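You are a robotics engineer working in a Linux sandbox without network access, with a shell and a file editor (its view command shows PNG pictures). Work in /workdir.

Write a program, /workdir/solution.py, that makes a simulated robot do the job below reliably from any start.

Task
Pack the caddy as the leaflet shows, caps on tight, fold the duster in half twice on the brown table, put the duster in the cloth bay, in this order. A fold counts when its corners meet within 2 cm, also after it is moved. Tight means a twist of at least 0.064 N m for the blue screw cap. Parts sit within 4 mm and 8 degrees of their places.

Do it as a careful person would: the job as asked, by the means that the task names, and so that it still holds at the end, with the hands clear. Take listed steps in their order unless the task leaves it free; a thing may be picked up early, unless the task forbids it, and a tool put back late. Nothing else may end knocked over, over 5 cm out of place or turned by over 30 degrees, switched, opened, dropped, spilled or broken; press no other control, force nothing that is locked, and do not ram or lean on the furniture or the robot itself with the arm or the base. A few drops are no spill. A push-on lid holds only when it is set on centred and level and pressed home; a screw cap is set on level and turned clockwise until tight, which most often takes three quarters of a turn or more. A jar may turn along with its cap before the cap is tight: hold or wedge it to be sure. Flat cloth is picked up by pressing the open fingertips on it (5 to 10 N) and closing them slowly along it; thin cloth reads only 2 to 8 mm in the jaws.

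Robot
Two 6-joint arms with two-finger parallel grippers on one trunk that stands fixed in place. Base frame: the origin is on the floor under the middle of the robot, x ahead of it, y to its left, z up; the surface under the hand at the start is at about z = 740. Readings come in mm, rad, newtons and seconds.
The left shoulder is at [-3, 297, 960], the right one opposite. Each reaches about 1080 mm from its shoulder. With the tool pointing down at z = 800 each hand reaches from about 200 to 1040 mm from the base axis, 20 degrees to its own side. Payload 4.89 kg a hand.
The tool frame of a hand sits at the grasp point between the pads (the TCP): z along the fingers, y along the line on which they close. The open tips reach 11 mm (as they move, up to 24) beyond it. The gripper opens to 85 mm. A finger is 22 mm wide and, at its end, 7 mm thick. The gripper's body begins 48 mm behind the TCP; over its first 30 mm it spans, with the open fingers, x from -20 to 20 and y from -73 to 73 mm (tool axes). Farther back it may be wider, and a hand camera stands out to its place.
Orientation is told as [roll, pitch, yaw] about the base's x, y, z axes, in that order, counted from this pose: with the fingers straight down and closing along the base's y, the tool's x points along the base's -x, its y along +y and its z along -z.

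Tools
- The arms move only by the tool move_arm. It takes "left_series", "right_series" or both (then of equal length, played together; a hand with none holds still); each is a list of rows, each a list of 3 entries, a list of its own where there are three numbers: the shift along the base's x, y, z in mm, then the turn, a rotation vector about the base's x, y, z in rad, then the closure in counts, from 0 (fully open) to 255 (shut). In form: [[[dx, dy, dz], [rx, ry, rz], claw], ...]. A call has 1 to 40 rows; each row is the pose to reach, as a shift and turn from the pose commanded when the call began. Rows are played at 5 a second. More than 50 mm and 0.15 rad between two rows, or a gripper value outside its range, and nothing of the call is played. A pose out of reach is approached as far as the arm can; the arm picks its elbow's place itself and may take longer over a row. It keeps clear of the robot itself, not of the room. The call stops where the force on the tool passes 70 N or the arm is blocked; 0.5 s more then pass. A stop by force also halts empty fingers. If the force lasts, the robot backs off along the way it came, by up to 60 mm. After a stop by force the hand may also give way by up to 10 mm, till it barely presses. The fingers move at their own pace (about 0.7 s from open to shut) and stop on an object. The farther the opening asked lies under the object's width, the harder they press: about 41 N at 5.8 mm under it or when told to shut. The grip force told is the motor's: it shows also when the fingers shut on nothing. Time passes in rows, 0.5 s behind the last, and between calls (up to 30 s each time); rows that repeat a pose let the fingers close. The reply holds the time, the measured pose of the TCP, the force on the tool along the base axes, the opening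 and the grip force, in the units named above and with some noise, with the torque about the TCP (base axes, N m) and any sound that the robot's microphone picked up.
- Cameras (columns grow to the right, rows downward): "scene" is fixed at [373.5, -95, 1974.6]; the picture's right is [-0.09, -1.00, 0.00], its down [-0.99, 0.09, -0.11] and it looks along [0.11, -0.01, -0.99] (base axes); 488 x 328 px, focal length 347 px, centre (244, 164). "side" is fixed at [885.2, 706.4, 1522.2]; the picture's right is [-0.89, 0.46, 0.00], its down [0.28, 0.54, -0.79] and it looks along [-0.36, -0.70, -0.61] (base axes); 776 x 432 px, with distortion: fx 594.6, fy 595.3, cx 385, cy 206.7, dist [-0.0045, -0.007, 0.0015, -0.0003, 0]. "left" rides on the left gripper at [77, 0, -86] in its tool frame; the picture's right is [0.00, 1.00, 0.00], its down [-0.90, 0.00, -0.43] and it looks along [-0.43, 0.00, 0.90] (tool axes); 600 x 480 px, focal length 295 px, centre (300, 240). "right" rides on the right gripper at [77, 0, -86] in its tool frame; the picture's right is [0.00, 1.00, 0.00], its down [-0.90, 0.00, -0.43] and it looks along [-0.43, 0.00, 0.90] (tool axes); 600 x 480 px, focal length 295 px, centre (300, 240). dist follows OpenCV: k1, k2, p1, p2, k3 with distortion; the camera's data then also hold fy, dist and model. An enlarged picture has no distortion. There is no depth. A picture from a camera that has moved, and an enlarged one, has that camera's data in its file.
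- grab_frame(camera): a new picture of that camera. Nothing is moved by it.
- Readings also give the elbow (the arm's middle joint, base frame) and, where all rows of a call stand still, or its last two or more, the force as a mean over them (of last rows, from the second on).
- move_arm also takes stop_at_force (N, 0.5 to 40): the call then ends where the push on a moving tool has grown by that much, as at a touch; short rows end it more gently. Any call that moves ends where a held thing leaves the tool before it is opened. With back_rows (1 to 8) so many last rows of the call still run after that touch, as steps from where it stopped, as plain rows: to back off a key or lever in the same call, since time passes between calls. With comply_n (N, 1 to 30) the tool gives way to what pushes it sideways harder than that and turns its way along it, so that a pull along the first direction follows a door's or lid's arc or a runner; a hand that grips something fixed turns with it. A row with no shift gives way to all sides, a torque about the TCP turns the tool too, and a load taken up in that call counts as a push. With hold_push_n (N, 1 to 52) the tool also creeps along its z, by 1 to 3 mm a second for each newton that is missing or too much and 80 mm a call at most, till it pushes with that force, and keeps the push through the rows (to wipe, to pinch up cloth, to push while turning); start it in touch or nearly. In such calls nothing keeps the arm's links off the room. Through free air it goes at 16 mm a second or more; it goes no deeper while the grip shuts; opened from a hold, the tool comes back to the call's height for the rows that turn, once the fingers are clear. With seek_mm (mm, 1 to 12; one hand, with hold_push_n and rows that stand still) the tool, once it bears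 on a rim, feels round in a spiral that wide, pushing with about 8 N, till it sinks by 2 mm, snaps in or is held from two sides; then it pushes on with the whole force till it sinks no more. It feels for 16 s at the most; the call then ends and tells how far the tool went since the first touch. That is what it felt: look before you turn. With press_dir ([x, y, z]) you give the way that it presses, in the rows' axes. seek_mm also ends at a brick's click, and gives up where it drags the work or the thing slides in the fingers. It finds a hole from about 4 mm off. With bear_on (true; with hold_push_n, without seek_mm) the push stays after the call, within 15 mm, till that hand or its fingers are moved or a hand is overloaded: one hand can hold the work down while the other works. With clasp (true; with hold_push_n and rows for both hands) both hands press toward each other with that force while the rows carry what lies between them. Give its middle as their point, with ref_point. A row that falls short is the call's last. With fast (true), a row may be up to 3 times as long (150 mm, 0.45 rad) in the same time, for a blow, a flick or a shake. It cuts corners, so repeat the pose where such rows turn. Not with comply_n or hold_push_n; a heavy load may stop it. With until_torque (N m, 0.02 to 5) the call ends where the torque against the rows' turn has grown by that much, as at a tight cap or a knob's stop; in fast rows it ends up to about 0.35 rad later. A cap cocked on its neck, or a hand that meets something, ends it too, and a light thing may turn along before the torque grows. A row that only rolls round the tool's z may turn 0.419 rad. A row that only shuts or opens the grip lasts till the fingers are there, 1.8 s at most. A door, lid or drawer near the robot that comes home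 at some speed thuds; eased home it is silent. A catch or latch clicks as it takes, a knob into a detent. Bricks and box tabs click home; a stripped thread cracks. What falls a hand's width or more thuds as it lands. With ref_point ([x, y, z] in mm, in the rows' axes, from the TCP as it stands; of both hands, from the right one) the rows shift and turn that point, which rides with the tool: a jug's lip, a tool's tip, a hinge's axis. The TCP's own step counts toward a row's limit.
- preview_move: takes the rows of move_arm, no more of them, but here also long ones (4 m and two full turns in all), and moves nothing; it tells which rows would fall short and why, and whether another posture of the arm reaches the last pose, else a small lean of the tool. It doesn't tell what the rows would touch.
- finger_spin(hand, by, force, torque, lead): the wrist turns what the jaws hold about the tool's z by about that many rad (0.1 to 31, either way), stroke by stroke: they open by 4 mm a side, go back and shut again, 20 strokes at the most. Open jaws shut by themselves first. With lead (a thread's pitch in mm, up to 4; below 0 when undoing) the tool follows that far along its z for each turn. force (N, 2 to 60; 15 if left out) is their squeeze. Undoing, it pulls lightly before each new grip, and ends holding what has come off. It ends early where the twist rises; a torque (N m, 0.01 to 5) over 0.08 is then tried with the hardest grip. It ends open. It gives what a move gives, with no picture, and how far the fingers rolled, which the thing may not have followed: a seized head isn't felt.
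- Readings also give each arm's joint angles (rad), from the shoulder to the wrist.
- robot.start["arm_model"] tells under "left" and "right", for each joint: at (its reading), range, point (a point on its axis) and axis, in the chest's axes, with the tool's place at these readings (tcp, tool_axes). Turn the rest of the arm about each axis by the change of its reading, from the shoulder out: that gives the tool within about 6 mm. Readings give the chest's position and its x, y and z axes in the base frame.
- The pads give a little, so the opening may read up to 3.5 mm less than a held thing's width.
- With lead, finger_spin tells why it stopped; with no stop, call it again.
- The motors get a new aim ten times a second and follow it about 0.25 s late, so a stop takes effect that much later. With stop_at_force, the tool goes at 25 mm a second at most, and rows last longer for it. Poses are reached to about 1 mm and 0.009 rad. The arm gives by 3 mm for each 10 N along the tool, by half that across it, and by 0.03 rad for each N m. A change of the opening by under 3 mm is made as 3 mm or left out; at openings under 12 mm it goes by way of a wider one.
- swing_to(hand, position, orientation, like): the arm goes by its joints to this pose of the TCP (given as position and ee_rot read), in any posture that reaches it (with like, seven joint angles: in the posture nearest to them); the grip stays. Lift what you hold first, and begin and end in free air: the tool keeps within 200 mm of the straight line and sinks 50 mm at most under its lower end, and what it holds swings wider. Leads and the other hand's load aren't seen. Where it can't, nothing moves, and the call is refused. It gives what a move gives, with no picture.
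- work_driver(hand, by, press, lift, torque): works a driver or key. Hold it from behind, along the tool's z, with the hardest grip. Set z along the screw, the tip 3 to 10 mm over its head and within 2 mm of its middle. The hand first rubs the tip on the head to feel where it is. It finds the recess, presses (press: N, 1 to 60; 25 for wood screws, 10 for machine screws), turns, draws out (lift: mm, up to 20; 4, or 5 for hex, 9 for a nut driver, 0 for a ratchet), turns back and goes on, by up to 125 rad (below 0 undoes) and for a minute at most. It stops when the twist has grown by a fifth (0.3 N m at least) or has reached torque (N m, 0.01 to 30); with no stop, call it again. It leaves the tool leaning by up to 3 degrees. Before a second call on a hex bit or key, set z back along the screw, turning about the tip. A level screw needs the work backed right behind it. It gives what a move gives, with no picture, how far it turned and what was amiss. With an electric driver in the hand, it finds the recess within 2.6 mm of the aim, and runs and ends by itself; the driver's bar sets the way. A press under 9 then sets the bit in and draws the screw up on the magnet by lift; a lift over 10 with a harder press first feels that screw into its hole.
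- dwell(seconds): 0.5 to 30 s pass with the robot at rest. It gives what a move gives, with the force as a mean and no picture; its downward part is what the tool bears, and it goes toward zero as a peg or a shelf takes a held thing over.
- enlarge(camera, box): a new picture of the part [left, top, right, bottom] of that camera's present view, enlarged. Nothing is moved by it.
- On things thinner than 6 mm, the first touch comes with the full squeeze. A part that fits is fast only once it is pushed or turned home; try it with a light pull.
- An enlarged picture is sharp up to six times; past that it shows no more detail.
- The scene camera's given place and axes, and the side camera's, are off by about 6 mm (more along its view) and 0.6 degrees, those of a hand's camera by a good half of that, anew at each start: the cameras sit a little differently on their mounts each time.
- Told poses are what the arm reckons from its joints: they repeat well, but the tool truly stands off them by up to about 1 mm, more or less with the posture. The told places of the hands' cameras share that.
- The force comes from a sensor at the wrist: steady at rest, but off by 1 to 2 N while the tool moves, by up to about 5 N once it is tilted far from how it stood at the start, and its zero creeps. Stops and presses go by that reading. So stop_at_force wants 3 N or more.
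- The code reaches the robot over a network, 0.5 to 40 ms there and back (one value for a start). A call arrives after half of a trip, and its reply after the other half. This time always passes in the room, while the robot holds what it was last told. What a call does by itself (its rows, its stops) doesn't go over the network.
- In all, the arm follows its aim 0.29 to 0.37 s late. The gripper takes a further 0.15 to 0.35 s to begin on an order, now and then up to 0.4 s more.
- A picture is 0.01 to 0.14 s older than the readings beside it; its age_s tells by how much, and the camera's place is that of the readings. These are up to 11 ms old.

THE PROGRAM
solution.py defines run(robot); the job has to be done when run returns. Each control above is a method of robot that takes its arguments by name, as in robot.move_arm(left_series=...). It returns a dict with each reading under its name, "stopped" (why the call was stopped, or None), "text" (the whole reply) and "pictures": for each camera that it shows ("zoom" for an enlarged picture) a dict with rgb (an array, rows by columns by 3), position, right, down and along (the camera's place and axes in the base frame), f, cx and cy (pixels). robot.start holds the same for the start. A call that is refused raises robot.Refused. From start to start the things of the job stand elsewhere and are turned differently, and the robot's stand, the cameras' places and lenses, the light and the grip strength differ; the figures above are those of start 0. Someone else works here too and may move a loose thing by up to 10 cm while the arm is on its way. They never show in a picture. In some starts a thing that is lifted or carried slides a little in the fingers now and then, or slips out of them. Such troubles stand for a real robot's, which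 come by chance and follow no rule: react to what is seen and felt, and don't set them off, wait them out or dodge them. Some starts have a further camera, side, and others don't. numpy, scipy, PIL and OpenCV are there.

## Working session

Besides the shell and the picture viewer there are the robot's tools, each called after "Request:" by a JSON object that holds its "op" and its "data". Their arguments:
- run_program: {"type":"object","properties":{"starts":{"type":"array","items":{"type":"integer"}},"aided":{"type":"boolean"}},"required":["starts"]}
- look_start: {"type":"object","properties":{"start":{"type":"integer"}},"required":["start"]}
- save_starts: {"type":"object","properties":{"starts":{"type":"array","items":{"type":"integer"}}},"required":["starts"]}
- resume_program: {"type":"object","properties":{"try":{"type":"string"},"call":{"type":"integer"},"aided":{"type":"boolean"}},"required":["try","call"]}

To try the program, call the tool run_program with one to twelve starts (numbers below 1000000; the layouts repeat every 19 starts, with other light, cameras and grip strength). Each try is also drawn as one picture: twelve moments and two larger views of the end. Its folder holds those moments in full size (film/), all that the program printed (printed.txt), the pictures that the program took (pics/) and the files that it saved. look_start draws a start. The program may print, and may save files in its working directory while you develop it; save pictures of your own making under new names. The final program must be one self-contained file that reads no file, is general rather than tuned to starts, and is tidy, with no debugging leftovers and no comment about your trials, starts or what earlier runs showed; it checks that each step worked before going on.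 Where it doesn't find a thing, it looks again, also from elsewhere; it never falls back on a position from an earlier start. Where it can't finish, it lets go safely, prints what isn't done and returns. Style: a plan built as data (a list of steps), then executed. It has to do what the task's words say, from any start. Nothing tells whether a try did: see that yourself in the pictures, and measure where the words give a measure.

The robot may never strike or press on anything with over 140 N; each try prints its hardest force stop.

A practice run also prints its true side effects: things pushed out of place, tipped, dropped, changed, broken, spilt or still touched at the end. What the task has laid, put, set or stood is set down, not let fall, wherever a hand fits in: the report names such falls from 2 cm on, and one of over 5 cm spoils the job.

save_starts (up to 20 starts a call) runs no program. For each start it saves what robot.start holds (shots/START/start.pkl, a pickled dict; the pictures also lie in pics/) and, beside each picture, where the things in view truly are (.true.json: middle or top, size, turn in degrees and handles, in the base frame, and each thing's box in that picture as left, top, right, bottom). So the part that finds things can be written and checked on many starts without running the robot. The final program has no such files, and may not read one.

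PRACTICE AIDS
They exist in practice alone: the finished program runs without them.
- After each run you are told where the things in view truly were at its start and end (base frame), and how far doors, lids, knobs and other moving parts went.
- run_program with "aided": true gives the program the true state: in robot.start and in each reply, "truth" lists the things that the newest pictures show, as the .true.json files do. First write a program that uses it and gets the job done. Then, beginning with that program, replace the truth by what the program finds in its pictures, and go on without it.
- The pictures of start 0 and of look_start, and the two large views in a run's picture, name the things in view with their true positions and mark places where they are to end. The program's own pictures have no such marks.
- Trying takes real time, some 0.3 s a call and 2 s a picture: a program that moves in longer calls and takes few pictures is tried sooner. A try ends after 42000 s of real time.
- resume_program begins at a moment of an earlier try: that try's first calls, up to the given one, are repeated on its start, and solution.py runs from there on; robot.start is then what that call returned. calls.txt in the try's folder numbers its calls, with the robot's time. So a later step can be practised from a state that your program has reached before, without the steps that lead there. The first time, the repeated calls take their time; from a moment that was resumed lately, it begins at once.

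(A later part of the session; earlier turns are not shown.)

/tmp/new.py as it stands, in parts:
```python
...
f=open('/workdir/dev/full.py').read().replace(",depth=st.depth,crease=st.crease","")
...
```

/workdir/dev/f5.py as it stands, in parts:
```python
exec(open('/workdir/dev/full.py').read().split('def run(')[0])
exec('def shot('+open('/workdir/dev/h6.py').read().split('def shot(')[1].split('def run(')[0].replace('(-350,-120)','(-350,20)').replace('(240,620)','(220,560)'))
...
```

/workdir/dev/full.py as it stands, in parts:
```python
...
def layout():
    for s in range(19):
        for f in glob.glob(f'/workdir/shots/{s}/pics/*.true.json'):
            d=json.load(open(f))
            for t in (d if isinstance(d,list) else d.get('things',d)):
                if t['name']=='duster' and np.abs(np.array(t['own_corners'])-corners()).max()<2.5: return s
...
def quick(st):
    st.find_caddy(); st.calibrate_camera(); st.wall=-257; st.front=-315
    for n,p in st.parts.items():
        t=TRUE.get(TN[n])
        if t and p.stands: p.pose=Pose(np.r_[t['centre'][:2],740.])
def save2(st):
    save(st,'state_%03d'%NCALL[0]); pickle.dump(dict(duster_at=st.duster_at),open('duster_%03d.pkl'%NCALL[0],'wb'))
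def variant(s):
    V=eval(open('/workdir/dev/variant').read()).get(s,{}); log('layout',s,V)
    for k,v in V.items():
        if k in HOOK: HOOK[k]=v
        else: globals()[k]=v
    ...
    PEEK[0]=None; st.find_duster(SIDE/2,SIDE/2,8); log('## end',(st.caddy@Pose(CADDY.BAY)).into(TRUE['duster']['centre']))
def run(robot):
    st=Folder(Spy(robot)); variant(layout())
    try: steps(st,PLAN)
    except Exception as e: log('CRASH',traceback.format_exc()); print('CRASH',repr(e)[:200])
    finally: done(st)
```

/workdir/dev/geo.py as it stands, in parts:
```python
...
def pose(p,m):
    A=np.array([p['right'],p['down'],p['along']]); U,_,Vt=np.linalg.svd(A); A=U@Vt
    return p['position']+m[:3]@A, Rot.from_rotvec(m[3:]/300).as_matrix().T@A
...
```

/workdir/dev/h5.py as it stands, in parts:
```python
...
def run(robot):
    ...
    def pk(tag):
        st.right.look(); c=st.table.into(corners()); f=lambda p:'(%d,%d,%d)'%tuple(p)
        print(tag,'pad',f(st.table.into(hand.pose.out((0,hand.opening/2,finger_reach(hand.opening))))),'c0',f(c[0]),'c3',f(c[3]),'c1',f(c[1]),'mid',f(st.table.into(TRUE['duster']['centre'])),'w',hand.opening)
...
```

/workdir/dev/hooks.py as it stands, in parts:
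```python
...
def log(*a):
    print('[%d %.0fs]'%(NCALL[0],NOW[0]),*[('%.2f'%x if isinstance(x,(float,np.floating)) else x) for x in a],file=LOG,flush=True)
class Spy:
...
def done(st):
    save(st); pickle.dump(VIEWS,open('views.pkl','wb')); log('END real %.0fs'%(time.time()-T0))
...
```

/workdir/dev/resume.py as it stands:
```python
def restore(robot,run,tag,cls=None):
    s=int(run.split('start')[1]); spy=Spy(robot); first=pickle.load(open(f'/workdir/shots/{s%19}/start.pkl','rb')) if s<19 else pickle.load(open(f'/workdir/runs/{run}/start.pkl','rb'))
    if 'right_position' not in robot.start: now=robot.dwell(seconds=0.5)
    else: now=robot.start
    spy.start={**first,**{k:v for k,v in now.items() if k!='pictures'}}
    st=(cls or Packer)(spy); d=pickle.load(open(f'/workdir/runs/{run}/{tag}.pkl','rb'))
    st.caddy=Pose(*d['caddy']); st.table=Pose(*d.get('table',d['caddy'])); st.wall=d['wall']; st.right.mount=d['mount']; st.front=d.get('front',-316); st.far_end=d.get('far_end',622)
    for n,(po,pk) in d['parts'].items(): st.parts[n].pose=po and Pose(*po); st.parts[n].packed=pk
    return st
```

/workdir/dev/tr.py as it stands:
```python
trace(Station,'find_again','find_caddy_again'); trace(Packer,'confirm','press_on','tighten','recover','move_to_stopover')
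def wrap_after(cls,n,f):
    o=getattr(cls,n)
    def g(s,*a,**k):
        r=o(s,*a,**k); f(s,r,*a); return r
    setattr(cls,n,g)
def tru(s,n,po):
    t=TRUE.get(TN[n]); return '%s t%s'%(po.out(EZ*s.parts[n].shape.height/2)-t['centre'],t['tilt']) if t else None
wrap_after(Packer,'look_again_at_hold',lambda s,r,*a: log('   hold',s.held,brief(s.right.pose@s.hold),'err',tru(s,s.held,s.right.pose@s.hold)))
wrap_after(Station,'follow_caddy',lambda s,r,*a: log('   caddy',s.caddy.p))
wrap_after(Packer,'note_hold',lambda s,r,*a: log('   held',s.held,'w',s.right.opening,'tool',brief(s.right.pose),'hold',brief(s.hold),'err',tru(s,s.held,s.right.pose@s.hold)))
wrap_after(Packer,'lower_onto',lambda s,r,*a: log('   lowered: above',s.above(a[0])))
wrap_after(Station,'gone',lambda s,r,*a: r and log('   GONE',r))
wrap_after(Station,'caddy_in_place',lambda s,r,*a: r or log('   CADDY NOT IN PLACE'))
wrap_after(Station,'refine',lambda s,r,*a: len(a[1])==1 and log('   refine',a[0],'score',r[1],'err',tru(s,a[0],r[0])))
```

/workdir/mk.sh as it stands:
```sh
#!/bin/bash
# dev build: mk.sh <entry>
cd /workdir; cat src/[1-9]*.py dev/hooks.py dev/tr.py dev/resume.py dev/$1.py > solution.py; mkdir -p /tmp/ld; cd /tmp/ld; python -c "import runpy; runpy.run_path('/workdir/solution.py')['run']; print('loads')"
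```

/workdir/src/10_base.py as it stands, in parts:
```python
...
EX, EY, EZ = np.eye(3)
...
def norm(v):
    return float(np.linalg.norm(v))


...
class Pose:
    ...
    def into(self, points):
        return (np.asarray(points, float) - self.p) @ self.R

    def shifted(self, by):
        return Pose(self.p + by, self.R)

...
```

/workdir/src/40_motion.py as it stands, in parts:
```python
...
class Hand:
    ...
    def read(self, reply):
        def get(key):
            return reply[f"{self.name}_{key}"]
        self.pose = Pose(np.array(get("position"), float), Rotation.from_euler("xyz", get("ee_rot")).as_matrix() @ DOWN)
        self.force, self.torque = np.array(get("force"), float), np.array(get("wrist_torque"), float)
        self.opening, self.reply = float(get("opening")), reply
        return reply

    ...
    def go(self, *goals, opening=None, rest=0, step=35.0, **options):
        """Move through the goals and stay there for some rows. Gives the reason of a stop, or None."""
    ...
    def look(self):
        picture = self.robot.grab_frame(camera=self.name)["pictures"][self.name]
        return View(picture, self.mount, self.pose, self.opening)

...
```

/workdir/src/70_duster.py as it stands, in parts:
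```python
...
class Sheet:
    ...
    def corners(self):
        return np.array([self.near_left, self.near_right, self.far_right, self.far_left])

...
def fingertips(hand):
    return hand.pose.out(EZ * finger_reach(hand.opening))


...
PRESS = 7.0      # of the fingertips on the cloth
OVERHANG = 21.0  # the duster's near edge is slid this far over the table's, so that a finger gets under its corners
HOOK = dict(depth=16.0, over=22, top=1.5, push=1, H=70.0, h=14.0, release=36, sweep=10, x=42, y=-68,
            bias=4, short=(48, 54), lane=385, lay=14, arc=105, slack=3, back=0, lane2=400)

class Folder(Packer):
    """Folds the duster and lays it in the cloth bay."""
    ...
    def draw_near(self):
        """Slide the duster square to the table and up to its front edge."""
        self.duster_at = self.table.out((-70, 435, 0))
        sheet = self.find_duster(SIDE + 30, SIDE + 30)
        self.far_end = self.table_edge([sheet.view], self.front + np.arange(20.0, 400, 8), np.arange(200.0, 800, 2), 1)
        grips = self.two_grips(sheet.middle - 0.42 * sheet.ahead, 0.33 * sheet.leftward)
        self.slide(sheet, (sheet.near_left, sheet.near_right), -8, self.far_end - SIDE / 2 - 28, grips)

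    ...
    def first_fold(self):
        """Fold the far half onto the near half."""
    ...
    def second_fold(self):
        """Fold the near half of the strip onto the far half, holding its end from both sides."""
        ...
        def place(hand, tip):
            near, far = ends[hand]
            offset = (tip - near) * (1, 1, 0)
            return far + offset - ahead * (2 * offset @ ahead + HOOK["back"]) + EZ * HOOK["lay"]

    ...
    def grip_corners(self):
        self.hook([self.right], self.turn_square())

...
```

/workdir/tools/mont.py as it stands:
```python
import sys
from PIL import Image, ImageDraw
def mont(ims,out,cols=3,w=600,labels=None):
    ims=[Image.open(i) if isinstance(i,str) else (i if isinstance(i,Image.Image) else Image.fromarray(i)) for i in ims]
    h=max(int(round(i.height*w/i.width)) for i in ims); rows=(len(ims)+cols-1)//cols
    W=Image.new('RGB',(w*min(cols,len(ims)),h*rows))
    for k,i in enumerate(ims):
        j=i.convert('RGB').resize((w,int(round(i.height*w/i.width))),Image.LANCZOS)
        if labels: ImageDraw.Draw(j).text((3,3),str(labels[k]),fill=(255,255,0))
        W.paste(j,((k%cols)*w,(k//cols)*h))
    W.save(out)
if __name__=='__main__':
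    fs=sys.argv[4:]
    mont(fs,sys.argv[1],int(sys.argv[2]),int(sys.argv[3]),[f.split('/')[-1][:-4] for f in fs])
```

Request:
{"op": "resume_program", "data": {"try": "042_start15", "call": 39, "aided": true}}

```text
start 15: the program ran to its end; ended at 306 s after 62 calls; force stops 0; side effects: kit cloth is still touched; picture: runs/045_start15/film.png
truly, at the start (base frame, mm): dropper bottle middle [549.0, -211.0, 785.0], turned 15.0 degrees; red spray can middle [580.0, -301.0, 793.0], turned -64.0 degrees; dust blower middle [594.0, -403.0, 796.0], turned -101.0 degrees; polish jar middle [604.0, -514.0, 764.0], turned -72.0 degrees; swab tube middle [602.0, -610.0, 778.0], turned 83.0 degrees; soft dusting brush middle [490.0, -557.0, 759.0], turned -9.0 degrees; stiff flux brush middle [526.0, -563.0, 759.0], turned -9.0 degrees; blue screw cap middle [714.0, -183.0, 750.0], turned 180.0 degrees; red snap cap middle [490.0, -292.0, 755.0], turned -47.0 degrees; green push cap middle [469.0, -430.0, 748.0], turned -63.0 degrees; duster middle [656.0, 27.0, 741.0], its own corners [[495.0, 200.0, 742.0], [486.0, -123.0, 741.0], [809.0, -138.0, 741.0], [818.0, 185.0, 741.0]], 100% lying open; brown table top [794.0, -220.0, 740.0], turned -90.0 degrees; cloth bay top [759.0, -333.0, 746.0], turned -90.0 degrees; brush rest middle [511.0, -546.0, 749.0], turned -99.0 degrees; label middle [702.0, 325.0, 815.0], turned -90.0 degrees; wire reel middle [554.0, 345.0, 750.0], turned -90.0 degrees
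truly, at the end (base frame, mm): dropper bottle middle [549.0, -211.0, 785.0], turned 15.0 degrees; red spray can middle [580.0, -301.0, 793.0], turned -64.0 degrees; dust blower middle [594.0, -403.0, 796.0], turned -101.0 degrees; polish jar middle [604.0, -514.0, 764.0], turned -72.0 degrees; swab tube middle [602.0, -610.0, 778.0], turned 83.0 degrees; soft dusting brush middle [490.0, -557.0, 759.0], turned -9.0 degrees; stiff flux brush middle [526.0, -563.0, 759.0], turned -9.0 degrees; blue screw cap middle [714.0, -183.0, 750.0], turned 180.0 degrees; red snap cap middle [490.0, -292.0, 755.0], turned -47.0 degrees; green push cap middle [469.0, -430.0, 748.0], turned -63.0 degrees; duster middle [500.0, -15.0, 746.0], its own corners [[422.0, -95.0, 767.0], [423.0, -71.0, 729.0], [419.0, -74.0, 747.0], [428.0, -82.0, 751.0]], 27% lying open; brown table top [794.0, -220.0, 740.0], turned -90.0 degrees; cloth bay top [759.0, -333.0, 746.0], turned -90.0 degrees; mailer right front ear middle [517.0, 539.0, 741.0], turned to -0.0 degrees (shut 90.0, open 0.0); mailer front wall middle [516.0, 660.0, 741.0], turned to 0.0 degrees (shut 90.0, open 0.0); mailer right outer wall middle [606.0, 530.0, 741.0], turned to -0.0 degrees (shut 90.0, open 0.0)
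truly, parts that move: mailer right front ear turns from 90 (shut) to 0 (open) degrees: -0 at the start, -0 to -0 on the way, -0 at the end; mailer right outer wall turns from 90 (shut) to 0 (open) degrees: -0 at the start, -0 to -0 on the way, -0 at the end; mailer right wall top turns from 90 (shut) to 0 (open) degrees: 0 at the start, 0 to 0 on the way, 0 at the end; mailer front wall turns from 90 (shut) to 0 (open) degrees: 0 at the start, 0 to 0 on the way, 0 at the end
6 7 L[-250.  549.    6.] w0.0 [[-333, 597, 0], [-327, 274, 2], [-326, 272, 13], [-330, 589, 13]] [-252.  431.    4.] tipR [-247.  309.    6.] 0.0 [ 0.3 -0.1  0.4]
9 40 L[-293.  388.    2.] w0.0 [[-339, 304, -2], [-17, 321, 2], [-15, 323, 13], [-331, 308, 12]] [-176.  391.    4.] tipR [-54. 401.   2.] 0.0 [-0.2 -1.8  6.5]
22 15 L[-326.  424.   21.] w49.6 [[-337, 311, 22], [-17, 321, 2], [-15, 323, 13], [-330, 313, 23]] [-176.  391.    4.] tipR [-326.  345.   20.] 49.6 [-1.8  1.2 -1.3]
24 10 L[-328.  437.    3.] w8.4 [[-338, 311, 22], [-17, 321, 2], [-15, 323, 13], [-331, 312, 22]] [-176.  391.    4.] tipR [-327.  332.    4.] 2.4 [-1.7  6.1  2.6]
26 24 L[-52. 450.  78.] w2.8 [[-43, 331, 100], [-17, 321, 2], [-14, 322, 10], [-50, 325, 92]] [-96. 395.  23.] tipR [-50. 347.  77.] 2.4 [-1.6  5.2 -1. ]
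28 7 L[-21. 452.  13.] w2.8 [[-8, 330, 35], [-22, 319, 2], [-19, 320, 6], [-19, 326, 30]] [-87. 396.   8.] tipR [-20. 348.  14.] 2.8 [-0.4  8.  -0.2]
30 5 L[-24. 451.  22.] w20.0 [[2, 334, 34], [-20, 321, 2], [-15, 321, 4], [-3, 338, 28]] [-85. 397.   7.] tipR [-23. 349.  22.] 19.6 [-1.3  2.1 -2. ]
32 8 L[-24. 493.  30.] w20.0 [[6, 324, 2], [-20, 321, 2], [-15, 321, 4], [3, 332, 2]] [-85. 397.   7.] tipR [-22. 307.  29.] 19.6 [-0.9  1.6 -1.4]
41 7 L[-338.  931.  320.] w84.8 [[6, 324, 2], [-20, 321, 2], [-15, 321, 4], [3, 332, 2]] [-85. 397.   7.] tipR [-67. 386.  14.] 85.2 [ 0.3 -0.5  0.4]
44 40 L[-338.  931.  320.] w84.8 [[-333, 318, 1], [-334, 343, -2], [-334, 339, 1], [-326, 320, 2]] [-253.  399.    6.] tipR [-266.  383.    4.] 86.0 [ 1.5 -1.3  7.3]
50 7 L[-338.  931.  320.] w84.8 [[-335, 318, -4], [-336, 342, -3], [-337, 338, 1], [-327, 319, -2]] [-254.  399.    6.] tipR [-263.  385.   15.] 85.2 [ 0.5 -0.1 -0.1]
60 15 L[-338.  931.  320.] w84.8 [[-338, 331, 13], [-339, 342, -5], [-340, 338, 7], [-331, 329, 13]] [-256.  398.    7.] tipR [-325.  355.   20.] 49.2 [-2.5  0.5 -1.3]
62 10 L[-338.  931.  320.] w84.8 [[-337, 315, 28], [-336, 339, -10], [-340, 336, 8], [-331, 328, 12]] [-259.  395.    7.] tipR [-328.  343.    4.] 7.2 [-1.9  1.9  2.7]
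```

```bash
cd /workdir; python tools/mont.py view/b.png 3 480 runs/045_start15/shot_0{06,09,22,24,26,28,30,32,44}.jpg; grep "## \|hook\|reach" runs/045_start15/log.txt | cut -c1-200
```

```text
[2 144s] ## seen 3d 325 c1 [-327, 274, 2] rel [[1, -2, 11], [-3, 315, 11], [-6, 323, -2]] top 756 open 0.51 w 84.80
[14 191s] ## seen 3d 325 c1 [-17, 321, 2] rel [[2, 2, 11], [-314, -13, 11], [-322, -17, -5]] top 756 open 0.51 w 84.40
[14 191s] hook 465.27 [ 0.13 -0.75 -0.64] [-0.11  0.63 -0.77] 49.61 [-328.    444.21  -16.  ]
[14 191s] hook 304.04 [ 0.13  0.75 -0.64] [0.11 0.63 0.77] 49.61 [-328.    325.11  -16.  ]
[38 250s] ## seen 3d 26 c1 [-20, 321, 2] rel [[5, 0, 2], [23, 11, 0], [26, 3, 0]] top 773 open 0.27 w 85.20
[47 274s] ## seen 3d 25 c1 [-336, 342, -3] rel [[-1, -4, 4], [9, -23, 1], [1, -24, -1]] top 773 open 0.27 w 85.20
[55 291s] ## seen 3d 24 c1 [-338, 342, -6] rel [[-1, -5, 3], [8, -23, 2], [1, -24, -2]] top 773 open 0.27 w 85.20
[55 291s] hook 314.72 [ 0.13  0.75 -0.64] [0.11 0.63 0.77] 49.61 [-328.    335.78  -16.  ]
```

View /workdir/view/b.png

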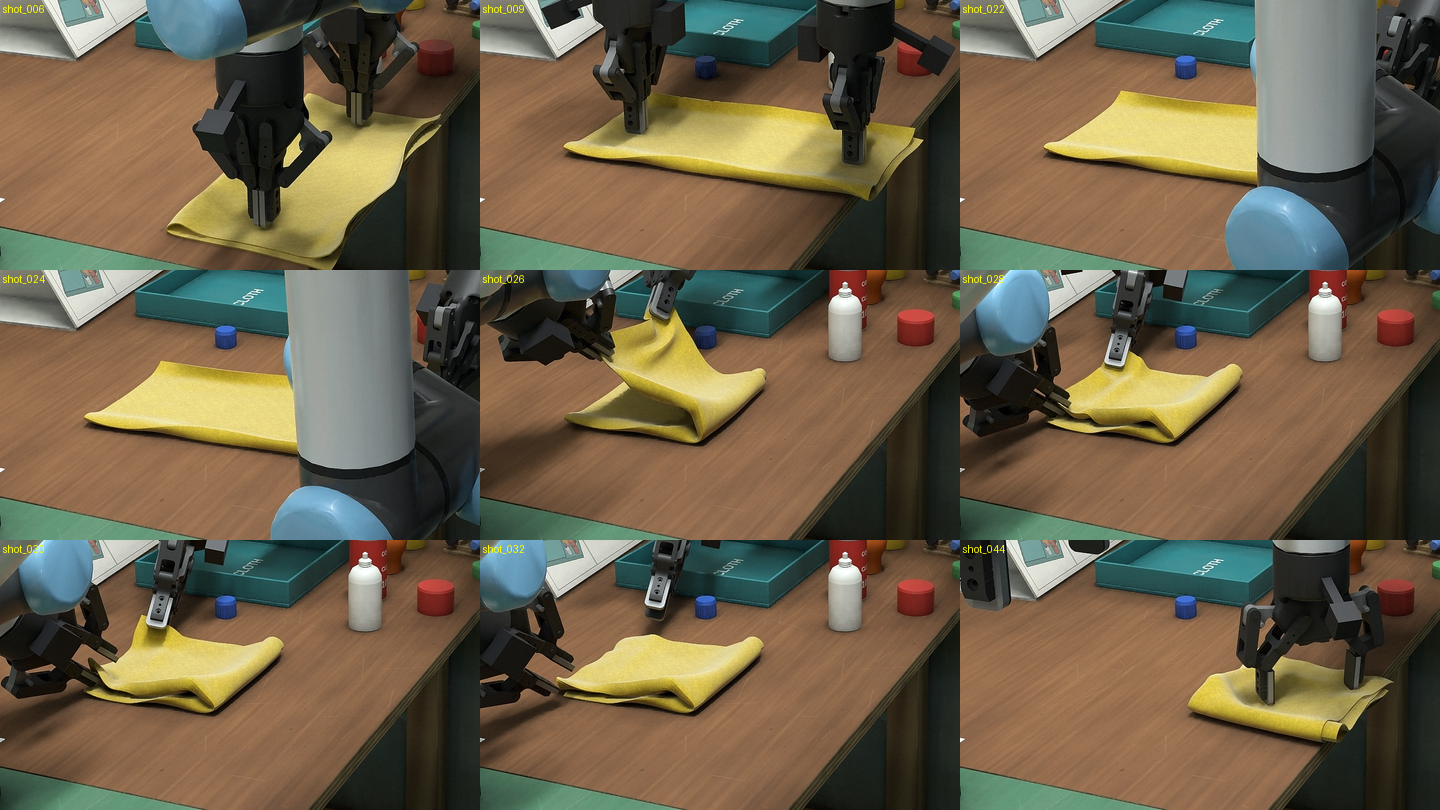

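```bash
cd /workdir; cat > /tmp/e.py <<'EOF'
s=open('/workdir/src/70_duster.py').read()
s=s.replace('''            return far + offset - ahead * (2 * offset @ ahead + HOOK["back"]) + EZ * HOOK["lay"]''','''            slack = hand.inward * HOOK["ease"] * self.table.R[:, 1]
            return far + offset - ahead * (2 * offset @ ahead + HOOK["back"]) + slack + EZ * HOOK["lay"]''')
s=s.replace("slack=3, back=0, lane2=400","slack=3, back=15, lane2=400, ease=2").replace("top=1.5, push=1,","top=1.5, push=2,").replace("OVERHANG = 21.0","OVERHANG = 20.0")
open('/workdir/src/70_duster.py','w').write(s)
EOF
python /tmp/e.py
cat > dev/f6.py <<'EOF'
exec(open('/workdir/dev/full.py').read().split('def run(')[0])
ST=[None]
def pk(tag):
    st=ST[0]; st.right.look(); c=st.table.into(corners()); f=lambda p:'(%d,%d,%d)'%tuple(np.round(p))
    log('P',tag,'c1',f(c[1]),'rel',*[f(c[i]-c[1]) for i in(2,3,0)],'3d %.0f'%np.linalg.norm(c[:,None]-c,axis=-1).max(),'R',f(st.table.into(fingertips(st.right))-c[1]),'w',st.left.opening,st.right.opening,'Fy %.1f'%st.right.force[1])
_m=move_upper_fingers
def move_upper_fingers(hands,tips,tools,openings):
    if len(openings[0])==5: pk('down')
    return _m(hands,tips,tools,openings)
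def run(robot):
    st=ST[0]=Folder(Spy(robot)); variant(layout())
    try:
        quick(st); st.draw_near(); st.first_fold(); save2(st); st.second_fold(); save2(st); st.grip_corners()
        st.right.go(st.right.pose.shifted(np.array([30,-40,60.]))); pk('lifted')
    except Exception as e: log('CRASH',traceback.format_exc()); print('CRASH',repr(e)[:200])
    finally: done(st)
EOF
cat > tools/f4.sh <<'EOF'
#!/bin/bash
cd /workdir; for r in runs/$1_*; do echo "== $r $(grep -h '] layout' $r/log.txt | cut -d' ' -f4-)"; grep -h "CRASH\|FAILED\|out of reach\|TOUCH" $r/log.txt | grep -v "force': 3.5" | cut -c1-200; grep -h '## \|\] P ' $r/log.txt | tail -n +${2:-3} | sed 's/.*## //; s/.*\] P //; s/, /,/g; s/  */ /g; s/ open .*//; s/^seen //'; done
EOF
echo "{0:dict(back=12,arc=105),1:dict(back=12,arc=135),3:dict(back=20,arc=105),4:dict(back=20,arc=135),5:dict(back=28,arc=120),10:dict(back=20,arc=120),12:dict(back=20,arc=120,lay=22),2:dict(back=20,arc=80)}" > dev/variant; ./mk.sh f6
```

```text
loads
```

Request:
{"op": "run_program", "data": {"starts": [0,1,2,3,4,5,10,12], "aided": true}}

```text
start 0: the program ran to its end; ended at 293 s after 89 calls; force stops 0; side effects: kit cloth is still touched; picture: runs/046_start0/film.png
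truly, at the start (base frame, mm): dropper bottle middle [524.0, -175.0, 785.0], turned 159.0 degrees; red spray can middle [521.0, -246.0, 793.0], turned -53.0 degrees; dust blower middle [550.0, -386.0, 796.0], turned -77.0 degrees; polish jar middle [549.0, -483.0, 764.0], turned -93.0 degrees; swab tube middle [526.0, -563.0, 778.0], turned -131.0 degrees; soft dusting brush middle [442.0, -434.0, 759.0], turned -2.0 degrees; stiff flux brush middle [478.0, -435.0, 759.0], turned -2.0 degrees; blue screw cap middle [465.0, -153.0, 750.0], turned -114.0 degrees; red snap cap middle [433.0, -266.0, 755.0], turned -157.0 degrees; green push cap middle [587.0, -145.0, 748.0], turned 104.0 degrees; duster middle [630.0, 72.0, 741.0], its own corners [[440.0, 213.0, 742.0], [489.0, -107.0, 741.0], [809.0, -63.0, 741.0], [760.0, 256.0, 741.0]], 100% lying open; brown table top [744.0, -170.0, 740.0], turned -90.0 degrees; cloth bay top [709.0, -283.0, 746.0], turned -90.0 degrees; brush rest middle [461.0, -420.0, 749.0], turned -92.0 degrees; teal caddy middle [709.0, -360.0, 766.0], turned -90.0 degrees; label middle [652.0, 375.0, 815.0], turned -90.0 degrees
truly, at the end (base frame, mm): dropper bottle middle [524.0, -175.0, 785.0], turned 159.0 degrees; red spray can middle [521.0, -246.0, 793.0], turned -53.0 degrees; dust blower middle [550.0, -386.0, 796.0], turned -77.0 degrees; polish jar middle [549.0, -483.0, 764.0], turned -93.0 degrees; swab tube middle [526.0, -563.0, 778.0], turned -131.0 degrees; soft dusting brush middle [442.0, -434.0, 759.0], turned -2.0 degrees; stiff flux brush middle [478.0, -435.0, 759.0], turned -2.0 degrees; blue screw cap middle [465.0, -153.0, 750.0], turned -114.0 degrees; red snap cap middle [433.0, -266.0, 755.0], turned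 -157.0 degrees; green push cap middle [587.0, -145.0, 748.0], turned 104.0 degrees; duster middle [460.0, -16.0, 759.0], its own corners [[404.0, -79.0, 825.0], [405.0, -73.0, 816.0], [403.0, -75.0, 819.0], [415.0, -80.0, 822.0]], 23% lying open; brown table top [744.0, -170.0, 740.0], turned -90.0 degrees; cloth bay top [709.0, -283.0, 746.0], turned -90.0 degrees; mailer right front ear middle [467.0, 589.0, 741.0], turned to -0.0 degrees (shut 90.0, open 0.0); wire reel middle [504.0, 395.0, 750.0], turned -90.0 degrees; mailer right inner wall middle [556.0, 511.0, 741.0], turned to 0.0 degrees (shut 90.0, open 0.0)
truly, parts that move: mailer right front ear turns from 90 (shut) to 0 (open) degrees: -0 at the start, -0 to -0 on the way, -0 at the end; mailer right inner wall turns from 90 (shut) to 0 (open) degrees: 0 at the start, 0 to 0 on the way, 0 at the end

start 1: the program ran to its end; ended at 294 s after 88 calls; force stops 0; side effects: kit cloth is still touched; picture: runs/046_start1/film.png
truly, at the start (base frame, mm): dropper bottle middle [515.0, -220.0, 785.0], turned 104.0 degrees; red spray can middle [499.0, -285.0, 793.0], turned -97.0 degrees; dust blower middle [504.0, -374.0, 796.0], turned -99.0 degrees; polish jar middle [503.0, -467.0, 764.0], turned -89.0 degrees; swab tube middle [515.0, -548.0, 778.0], turned -178.0 degrees; soft dusting brush middle [380.0, -454.0, 759.0], turned 5.0 degrees; stiff flux brush middle [416.0, -451.0, 759.0], turned 5.0 degrees; blue screw cap middle [461.0, -177.0, 750.0], turned -1.0 degrees; red snap cap middle [403.0, -265.0, 755.0], turned -92.0 degrees; green push cap middle [402.0, -334.0, 748.0], turned 150.0 degrees; duster middle [589.0, 70.0, 741.0], its own corners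 [[439.0, 253.0, 742.0], [410.0, -69.0, 741.0], [731.0, -105.0, 741.0], [760.0, 216.0, 741.0]], 100% lying open; brown table top [694.0, -170.0, 740.0], turned -90.0 degrees; cloth bay top [659.0, -283.0, 746.0], turned -90.0 degrees; brush rest middle [397.0, -438.0, 749.0], turned -85.0 degrees; teal caddy middle [659.0, -360.0, 766.0], turned -90.0 degrees; label middle [602.0, 375.0, 815.0], turned -90.0 degrees
truly, at the end (base frame, mm): dropper bottle middle [515.0, -220.0, 785.0], turned 104.0 degrees; red spray can middle [499.0, -285.0, 793.0], turned -97.0 degrees; dust blower middle [504.0, -374.0, 796.0], turned -99.0 degrees; polish jar middle [503.0, -467.0, 764.0], turned -89.0 degrees; swab tube middle [515.0, -548.0, 778.0], turned -178.0 degrees; soft dusting brush middle [380.0, -454.0, 759.0], turned 5.0 degrees; stiff flux brush middle [416.0, -451.0, 759.0], turned 5.0 degrees; blue screw cap middle [461.0, -177.0, 750.0], turned -1.0 degrees; red snap cap middle [403.0, -265.0, 755.0], turned -92.0 degrees; green push cap middle [402.0, -334.0, 748.0], turned 150.0 degrees; duster middle [407.0, 15.0, 754.0], its own corners [[351.0, -72.0, 811.0], [324.0, -9.0, 734.0], [323.0, -13.0, 739.0], [360.0, -76.0, 816.0]], 29% lying open; brown table top [694.0, -170.0, 740.0], turned -90.0 degrees; cloth bay top [659.0, -283.0, 746.0], turned -90.0 degrees; mailer right front ear middle [417.0, 589.0, 741.0], turned to -0.0 degrees (shut 90.0, open 0.0); mailer right inner wall middle [506.0, 511.0, 741.0], turned to 0.0 degrees (shut 90.0, open 0.0); mailer right wall top middle [506.0, 545.0, 741.0], turned to 0.0 degrees (shut 90.0, open 0.0)
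truly, parts that move: mailer right inner wall turns from 90 (shut) to 0 (open) degrees: 0 at the start, 0 to 0 on the way, 0 at the end; mailer right wall top turns from 90 (shut) to 0 (open) degrees: 0 at the start, 0 to 0 on the way, 0 at the end; mailer right outer wall turns from 90 (shut) to 0 (open) degrees: -0 at the start, -0 to -0 on the way, -0 at the end; mailer right front ear turns from 90 (shut) to 0 (open) degrees: -0 at the start, -0 to -0 on the way, -0 at the end

start 2: the program ran to its end; ended at 291 s after 89 calls; force stops 0; side effects: kit cloth is still touched; picture: runs/046_start2/film.png
truly, at the start (base frame, mm): dropper bottle middle [447.0, -169.0, 785.0], turned -148.0 degrees; red spray can middle [425.0, -260.0, 793.0], turned -79.0 degrees; dust blower middle [445.0, -377.0, 796.0], turned -66.0 degrees; polish jar middle [442.0, -506.0, 764.0], turned -73.0 degrees; swab tube middle [500.0, -574.0, 778.0], turned 102.0 degrees; soft dusting brush middle [337.0, -445.0, 759.0], turned 5.0 degrees; stiff flux brush middle [373.0, -442.0, 759.0], turned 5.0 degrees; blue screw cap middle [382.0, -158.0, 750.0], turned 176.0 degrees; red snap cap middle [341.0, -270.0, 755.0], turned -101.0 degrees; green push cap middle [371.0, -337.0, 748.0], turned -84.0 degrees; duster middle [538.0, 67.0, 741.0], its own corners [[350.0, 212.0, 742.0], [394.0, -109.0, 741.0], [715.0, -72.0, 741.0], [671.0, 249.0, 741.0]], 100% lying open; brown table top [644.0, -170.0, 740.0], turned -90.0 degrees; cloth bay top [609.0, -283.0, 746.0], turned -90.0 degrees; brush rest middle [355.0, -428.0, 749.0], turned -85.0 degrees; teal caddy middle [609.0, -360.0, 766.0], turned -90.0 degrees; cleaning kit leaflet middle [859.0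, -245.0, 873.0], turned -87.0 degrees
truly, at the end (base frame, mm): dropper bottle middle [447.0, -169.0, 785.0], turned -148.0 degrees; red spray can middle [425.0, -260.0, 793.0], turned -79.0 degrees; dust blower middle [445.0, -377.0, 796.0], turned -66.0 degrees; polish jar middle [442.0, -506.0, 764.0], turned -73.0 degrees; swab tube middle [500.0, -574.0, 778.0], turned 102.0 degrees; soft dusting brush middle [337.0, -445.0, 759.0], turned 5.0 degrees; stiff flux brush middle [373.0, -442.0, 759.0], turned 5.0 degrees; blue screw cap middle [382.0, -158.0, 750.0], turned 176.0 degrees; red snap cap middle [341.0, -270.0, 755.0], turned -101.0 degrees; green push cap middle [371.0, -337.0, 748.0], turned -84.0 degrees; duster middle [355.0, -20.0, 760.0], its own corners [[306.0, -82.0, 829.0], [307.0, -70.0, 809.0], [308.0, -72.0, 812.0], [322.0, -75.0, 815.0]], 22% lying open; brown table top [644.0, -170.0, 740.0], turned -90.0 degrees; cloth bay top [609.0, -283.0, 746.0], turned -90.0 degrees; label middle [552.0, 375.0, 815.0], turned -90.0 degrees; mailer right inner wall middle [456.0, 511.0, 741.0], turned to 0.0 degrees (shut 90.0, open 0.0); mailer right wall top middle [456.0, 545.0, 741.0], turned to 0.0 degrees (shut 90.0, open 0.0)
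truly, parts that move: mailer right inner wall turns from 90 (shut) to 0 (open) degrees: 0 at the start, 0 to 0 on the way, 0 at the end; mailer right wall top turns from 90 (shut) to 0 (open) degrees: 0 at the start, 0 to 0 on the way, 0 at the end

start 3: the program ran to its end; ended at 295 s after 85 calls; force stops 0; side effects: kit cloth is still touched; picture: runs/046_start3/film.png
truly, at the start (base frame, mm): dropper bottle middle [615.0, -258.0, 785.0], turned -92.0 degrees; red spray can middle [586.0, -331.0, 793.0], turned -90.0 degrees; dust blower middle [604.0, -444.0, 796.0], turned -102.0 degrees; polish jar middle [602.0, -536.0, 764.0], turned -87.0 degrees; swab tube middle [499.0, -617.0, 778.0], turned -28.0 degrees; soft dusting brush middle [486.0, -509.0, 759.0], turned 0.0 degrees; stiff flux brush middle [522.0, -509.0, 759.0], turned 0.0 degrees; blue screw cap middle [699.0, -194.0, 750.0], turned -167.0 degrees; red snap cap middle [510.0, -319.0, 755.0], turned 51.0 degrees; green push cap middle [527.0, -398.0, 748.0], turned 42.0 degrees; duster middle [707.0, -5.0, 741.0], its own corners [[530.0, 153.0, 742.0], [550.0, -170.0, 741.0], [873.0, -156.0, 741.0], [853.0, 166.0, 741.0]], 100% lying open; brown table top [794.0, -220.0, 740.0], turned -90.0 degrees; cloth bay top [759.0, -333.0, 746.0], turned -90.0 degrees; brush rest middle [505.0, -494.0, 749.0], turned -90.0 degrees; label middle [702.0, 325.0, 815.0], turned -90.0 degrees; wire reel middle [554.0, 345.0, 750.0], turned -90.0 degrees
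truly, at the end (base frame, mm): dropper bottle middle [615.0, -258.0, 785.0], turned -92.0 degrees; red spray can middle [586.0, -331.0, 793.0], turned -90.0 degrees; dust blower middle [604.0, -444.0, 796.0], turned -102.0 degrees; polish jar middle [602.0, -536.0, 764.0], turned -87.0 degrees; swab tube middle [499.0, -617.0, 778.0], turned -28.0 degrees; soft dusting brush middle [486.0, -509.0, 759.0], turned 0.0 degrees; stiff flux brush middle [522.0, -509.0, 759.0], turned 0.0 degrees; blue screw cap middle [699.0, -194.0, 750.0], turned -167.0 degrees; red snap cap middle [510.0, -319.0, 755.0], turned 51.0 degrees; green push cap middle [527.0, -398.0, 748.0], turned 42.0 degrees; duster middle [514.0, -72.0, 760.0], its own corners [[460.0, -127.0, 825.0], [462.0, -124.0, 819.0], [458.0, -125.0, 822.0], [467.0, -127.0, 823.0]], 22% lying open; brown table top [794.0, -220.0, 740.0], turned -90.0 degrees; cloth bay top [759.0, -333.0, 746.0], turned -90.0 degrees; mailer right front ear middle [517.0, 539.0, 741.0], turned to -0.0 degrees (shut 90.0, open 0.0); mailer front wall middle [516.0, 660.0, 741.0], turned to 0.0 degrees (shut 90.0, open 0.0); mailer right outer wall middle [606.0, 530.0, 741.0], turned to -0.0 degrees (shut 90.0, open 0.0)
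truly, parts that move: mailer right front ear turns from 90 (shut) to 0 (open) degrees: -0 at the start, -0 to -0 on the way, -0 at the end; mailer front wall turns from 90 (shut) to 0 (open) degrees: 0 at the start, 0 to 0 on the way, 0 at the end; mailer right outer wall turns from 90 (shut) to 0 (open) degrees: -0 at the start, -0 to -0 on the way, -0 at the end

start 4: the program ran to its end; ended at 332 s after 97 calls; force stops 0; side effects: kit cloth is still touched; picture: runs/046_start4/film.png
truly, at the start (base frame, mm): dropper bottle middle [474.0, -166.0, 785.0], turned 12.0 degrees; red spray can middle [602.0, -267.0, 793.0], turned -123.0 degrees; dust blower middle [589.0, -367.0, 796.0], turned -97.0 degrees; polish jar middle [593.0, -482.0, 764.0], turned -112.0 degrees; swab tube middle [577.0, -556.0, 778.0], turned -37.0 degrees; soft dusting brush middle [494.0, -460.0, 759.0], turned 0.0 degrees; stiff flux brush middle [530.0, -460.0, 759.0], turned 0.0 degrees; blue screw cap middle [538.0, -230.0, 750.0], turned 104.0 degrees; red snap cap middle [593.0, -157.0, 755.0], turned -96.0 degrees; green push cap middle [526.0, -328.0, 748.0], turned -92.0 degrees; duster middle [669.0, 82.0, 741.0], its own corners [[504.0, 251.0, 742.0], [503.0, -72.0, 741.0], [826.0, -80.0, 741.0], [827.0, 243.0, 741.0]], 100% lying open; brown table top [794.0, -170.0, 740.0], turned -90.0 degrees; cloth bay top [759.0, -283.0, 746.0], turned -90.0 degrees; brush rest middle [513.0, -445.0, 749.0], turned -90.0 degrees; teal caddy middle [759.0, -360.0, 766.0], turned -90.0 degrees
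truly, at the end (base frame, mm): dropper bottle middle [480.0, -170.0, 785.0], turned 9.0 degrees; red spray can middle [602.0, -267.0, 793.0], turned -123.0 degrees; dust blower middle [589.0, -367.0, 796.0], turned -97.0 degrees; polish jar middle [593.0, -482.0, 764.0], turned -112.0 degrees; swab tube middle [577.0, -556.0, 778.0], turned -37.0 degrees; soft dusting brush middle [494.0, -460.0, 759.0], turned 0.0 degrees; stiff flux brush middle [530.0, -460.0, 759.0], turned 0.0 degrees; blue screw cap middle [538.0, -230.0, 750.0], turned 104.0 degrees; red snap cap middle [593.0, -157.0, 755.0], turned -96.0 degrees; green push cap middle [526.0, -328.0, 748.0], turned -92.0 degrees; duster middle [507.0, -14.0, 759.0], its own corners [[454.0, -71.0, 815.0], [461.0, -70.0, 814.0], [455.0, -68.0, 816.0], [466.0, -72.0, 816.0]], 22% lying open; brown table top [794.0, -170.0, 740.0], turned -90.0 degrees; cloth bay top [759.0, -283.0, 746.0], turned -90.0 degrees; mailer right front ear middle [517.0, 589.0, 741.0], turned to -0.0 degrees (shut 90.0, open 0.0); wire reel middle [554.0, 395.0, 750.0], turned -90.0 degrees; mailer right inner wall middle [606.0, 511.0, 741.0], turned to 0.0 degrees (shut 90.0, open 0.0)
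truly, parts that move: mailer right inner wall turns from 90 (shut) to 0 (open) degrees: 0 at the start, 0 to 0 on the way, 0 at the end; mailer right wall top turns from 90 (shut) to 0 (open) degrees: 0 at the start, 0 to 0 on the way, 0 at the end; mailer right front ear turns from 90 (shut) to 0 (open) degrees: -0 at the start, -0 to -0 on the way, -0 at the end

start 5: the program ran to its end; ended at 289 s after 89 calls; force stops 0; side effects: kit cloth is still touched; picture: runs/046_start5/film.png
truly, at the start (base frame, mm): dropper bottle middle [490.0, -253.0, 785.0], turned -91.0 degrees; red spray can middle [410.0, -316.0, 793.0], turned -112.0 degrees; dust blower middle [463.0, -393.0, 796.0], turned -94.0 degrees; polish jar middle [505.0, -501.0, 764.0], turned -76.0 degrees; swab tube middle [474.0, -586.0, 778.0], turned 179.0 degrees; soft dusting brush middle [390.0, -510.0, 759.0], turned -2.0 degrees; stiff flux brush middle [426.0, -512.0, 759.0], turned -2.0 degrees; blue screw cap middle [426.0, -248.0, 750.0], turned 37.0 degrees; red snap cap middle [378.0, -186.0, 755.0], turned -165.0 degrees; green push cap middle [385.0, -390.0, 748.0], turned -117.0 degrees; duster middle [568.0, 45.0, 741.0], its own corners [[392.0, 204.0, 742.0], [411.0, -119.0, 741.0], [733.0, -107.0, 741.0], [715.0, 215.0, 741.0]], 100% lying open; brown table top [694.0, -220.0, 740.0], turned -90.0 degrees; cloth bay top [659.0, -333.0, 746.0], turned -90.0 degrees; brush rest middle [410.0, -496.0, 749.0], turned -92.0 degrees; teal caddy middle [659.0, -410.0, 766.0], turned -90.0 degrees
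truly, at the end (base frame, mm): dropper bottle middle [490.0, -253.0, 785.0], turned -91.0 degrees; red spray can middle [410.0, -316.0, 793.0], turned -112.0 degrees; dust blower middle [463.0, -393.0, 796.0], turned -94.0 degrees; polish jar middle [505.0, -501.0, 764.0], turned -76.0 degrees; swab tube middle [474.0, -586.0, 778.0], turned 179.0 degrees; soft dusting brush middle [390.0, -510.0, 759.0], turned -2.0 degrees; stiff flux brush middle [426.0, -512.0, 759.0], turned -2.0 degrees; blue screw cap middle [426.0, -248.0, 750.0], turned 37.0 degrees; red snap cap middle [378.0, -186.0, 755.0], turned -165.0 degrees; green push cap middle [385.0, -390.0, 748.0], turned -117.0 degrees; duster middle [413.0, -67.0, 758.0], its own corners [[364.0, -124.0, 819.0], [361.0, -124.0, 816.0], [360.0, -128.0, 823.0], [363.0, -122.0, 817.0]], 24% lying open; brown table top [694.0, -220.0, 740.0], turned -90.0 degrees; cloth bay top [659.0, -333.0, 746.0], turned -90.0 degrees; mailer right front ear middle [417.0, 539.0, 741.0], turned to -0.0 degrees (shut 90.0, open 0.0); mailer right outer wall middle [506.0, 530.0, 741.0], turned to -0.0 degrees (shut 90.0, open 0.0); mailer right wall top middle [506.0, 495.0, 741.0], turned to 0.0 degrees (shut 90.0, open 0.0)
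truly, parts that move: mailer right front ear turns from 90 (shut) to 0 (open) degrees: -0 at the start, -0 to -0 on the way, -0 at the end; mailer right outer wall turns from 90 (shut) to 0 (open) degrees: -0 at the start, -0 to -0 on the way, -0 at the end; mailer right wall top turns from 90 (shut) to 0 (open) degrees: 0 at the start, 0 to 0 on the way, 0 at the end

start 10: the program ran to its end; ended at 337 s after 99 calls; force stops 0; side effects: kit cloth is still touched; picture: runs/046_start10/film.png
truly, at the start (base frame, mm): dropper bottle middle [426.0, -310.0, 785.0], turned -79.0 degrees; red spray can middle [434.0, -378.0, 793.0], turned -79.0 degrees; dust blower middle [431.0, -478.0, 796.0], turned -79.0 degrees; polish jar middle [352.0, -247.0, 764.0], turned 94.0 degrees; swab tube middle [491.0, -689.0, 778.0], turned -55.0 degrees; soft dusting brush middle [352.0, -608.0, 759.0], turned -13.0 degrees; stiff flux brush middle [387.0, -616.0, 759.0], turned -13.0 degrees; blue screw cap middle [494.0, -236.0, 750.0], turned 42.0 degrees; red snap cap middle [349.0, -320.0, 755.0], turned -10.0 degrees; green push cap middle [335.0, -394.0, 748.0], turned -100.0 degrees; duster middle [554.0, -30.0, 741.0], its own corners [[378.0, 128.0, 742.0], [397.0, -195.0, 741.0], [720.0, -182.0, 741.0], [701.0, 141.0, 741.0]], 100% lying open; brown table top [644.0, -270.0, 740.0], turned -90.0 degrees; cloth bay top [609.0, -383.0, 746.0], turned -90.0 degrees; brush rest middle [373.0, -597.0, 749.0], turned -103.0 degrees; teal caddy middle [609.0, -460.0, 766.0], turned -90.0 degrees; label middle [552.0, 275.0, 815.0], turned -90.0 degrees
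truly, at the end (base frame, mm): dropper bottle middle [426.0, -310.0, 785.0], turned -79.0 degrees; red spray can middle [434.0, -378.0, 793.0], turned -79.0 degrees; dust blower middle [431.0, -478.0, 796.0], turned -79.0 degrees; polish jar middle [352.0, -247.0, 764.0], turned 94.0 degrees; swab tube middle [491.0, -689.0, 778.0], turned -55.0 degrees; soft dusting brush middle [352.0, -608.0, 759.0], turned -13.0 degrees; stiff flux brush middle [387.0, -616.0, 759.0], turned -13.0 degrees; blue screw cap middle [494.0, -236.0, 750.0], turned 42.0 degrees; red snap cap middle [349.0, -320.0, 755.0], turned -10.0 degrees; green push cap middle [335.0, -394.0, 748.0], turned -100.0 degrees; duster middle [357.0, -108.0, 758.0], its own corners [[340.0, -179.0, 825.0], [309.0, -166.0, 814.0], [311.0, -169.0, 819.0], [349.0, -184.0, 819.0]], 23% lying open; brown table top [644.0, -270.0, 740.0], turned -90.0 degrees; cloth bay top [609.0, -383.0, 746.0], turned -90.0 degrees; mailer right outer wall middle [456.0, 480.0, 741.0], turned to -0.0 degrees (shut 90.0, open 0.0); mailer right front ear middle [367.0, 489.0, 741.0], turned to -0.0 degrees (shut 90.0, open 0.0); mailer right wall top middle [456.0, 445.0, 741.0], turned to 0.0 degrees (shut 90.0, open 0.0)
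truly, parts that move: mailer right outer wall turns from 90 (shut) to 0 (open) degrees: -0 at the start, -0 to -0 on the way, -0 at the end; mailer right front ear turns from 90 (shut) to 0 (open) degrees: -0 at the start, -0 to -0 on the way, -0 at the end; mailer right wall top turns from 90 (shut) to 0 (open) degrees: 0 at the start, 0 to 0 on the way, 0 at the end

start 12: the program ran to its end; ended at 335 s after 98 calls; force stops 0; side effects: kit cloth is still touched; picture: runs/046_start12/film.png
truly, at the start (base frame, mm): dropper bottle middle [580.0, -298.0, 785.0], turned -116.0 degrees; red spray can middle [547.0, -405.0, 793.0], turned -128.0 degrees; dust blower middle [590.0, -515.0, 796.0], turned -100.0 degrees; polish jar middle [600.0, -629.0, 764.0], turned 131.0 degrees; swab tube middle [560.0, -739.0, 778.0], turned 141.0 degrees; soft dusting brush middle [481.0, -615.0, 759.0], turned 6.0 degrees; stiff flux brush middle [517.0, -611.0, 759.0], turned 6.0 degrees; blue screw cap middle [519.0, -305.0, 750.0], turned -83.0 degrees; red snap cap middle [492.0, -727.0, 755.0], turned -5.0 degrees; green push cap middle [498.0, -472.0, 748.0], turned -100.0 degrees; duster middle [683.0, -79.0, 741.0], its own corners [[513.0, 85.0, 742.0], [521.0, -238.0, 741.0], [844.0, -237.0, 741.0], [837.0, 86.0, 741.0]], 100% lying open; brown table top [794.0, -320.0, 740.0], turned -90.0 degrees; cloth bay top [759.0, -433.0, 746.0], turned -90.0 degrees; label middle [702.0, 225.0, 815.0], turned -90.0 degrees; wire reel middle [554.0, 245.0, 750.0], turned -90.0 degrees; label feeder middle [745.0, 225.0, 777.0], turned -90.0 degrees
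truly, at the end (base frame, mm): dropper bottle middle [580.0, -298.0, 785.0], turned -116.0 degrees; red spray can middle [547.0, -405.0, 793.0], turned -128.0 degrees; dust blower middle [590.0, -515.0, 796.0], turned -100.0 degrees; polish jar middle [600.0, -629.0, 764.0], turned 131.0 degrees; swab tube middle [560.0, -739.0, 778.0], turned 141.0 degrees; soft dusting brush middle [481.0, -615.0, 759.0], turned 6.0 degrees; stiff flux brush middle [517.0, -611.0, 759.0], turned 6.0 degrees; blue screw cap middle [519.0, -305.0, 750.0], turned -83.0 degrees; red snap cap middle [492.0, -727.0, 755.0], turned -5.0 degrees; green push cap middle [498.0, -472.0, 748.0], turned -100.0 degrees; duster middle [511.0, -166.0, 759.0], its own corners [[454.0, -228.0, 823.0], [454.0, -214.0, 810.0], [451.0, -214.0, 811.0], [471.0, -231.0, 821.0]], 23% lying open; brown table top [794.0, -320.0, 740.0], turned -90.0 degrees; cloth bay top [759.0, -433.0, 746.0], turned -90.0 degrees; mailer front wall middle [516.0, 560.0, 741.0], turned to 0.0 degrees (shut 90.0, open 0.0); mailer right front ear middle [517.0, 439.0, 741.0], turned to -0.0 degrees (shut 90.0, open 0.0); mailer left front ear middle [517.0, 681.0, 741.0], turned to -0.0 degrees (shut 90.0, open 0.0)
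truly, parts that move: mailer right front ear turns from 90 (shut) to 0 (open) degrees: -0 at the start, -0 to -0 on the way, -0 at the end; mailer right inner wall turns from 90 (shut) to 0 (open) degrees: 0 at the start, 0 to 0 on the way, 0 at the end; mailer right outer wall turns from 90 (shut) to 0 (open) degrees: -0 at the start, -0 to -0 on the way, -0 at the end; mailer right wall top turns from 90 (shut) to 0 (open) degrees: 0 at the start, 0 to 0 on the way, 0 at the end; mailer front wall turns from 90 (shut) to 0 (open) degrees: 0 at the start, 0 to 0 on the way, 0 at the end; mailer left front ear turns from 90 (shut) to 0 (open) degrees: -0 at the start, -0 to -0 on the way, -0 at the end
```

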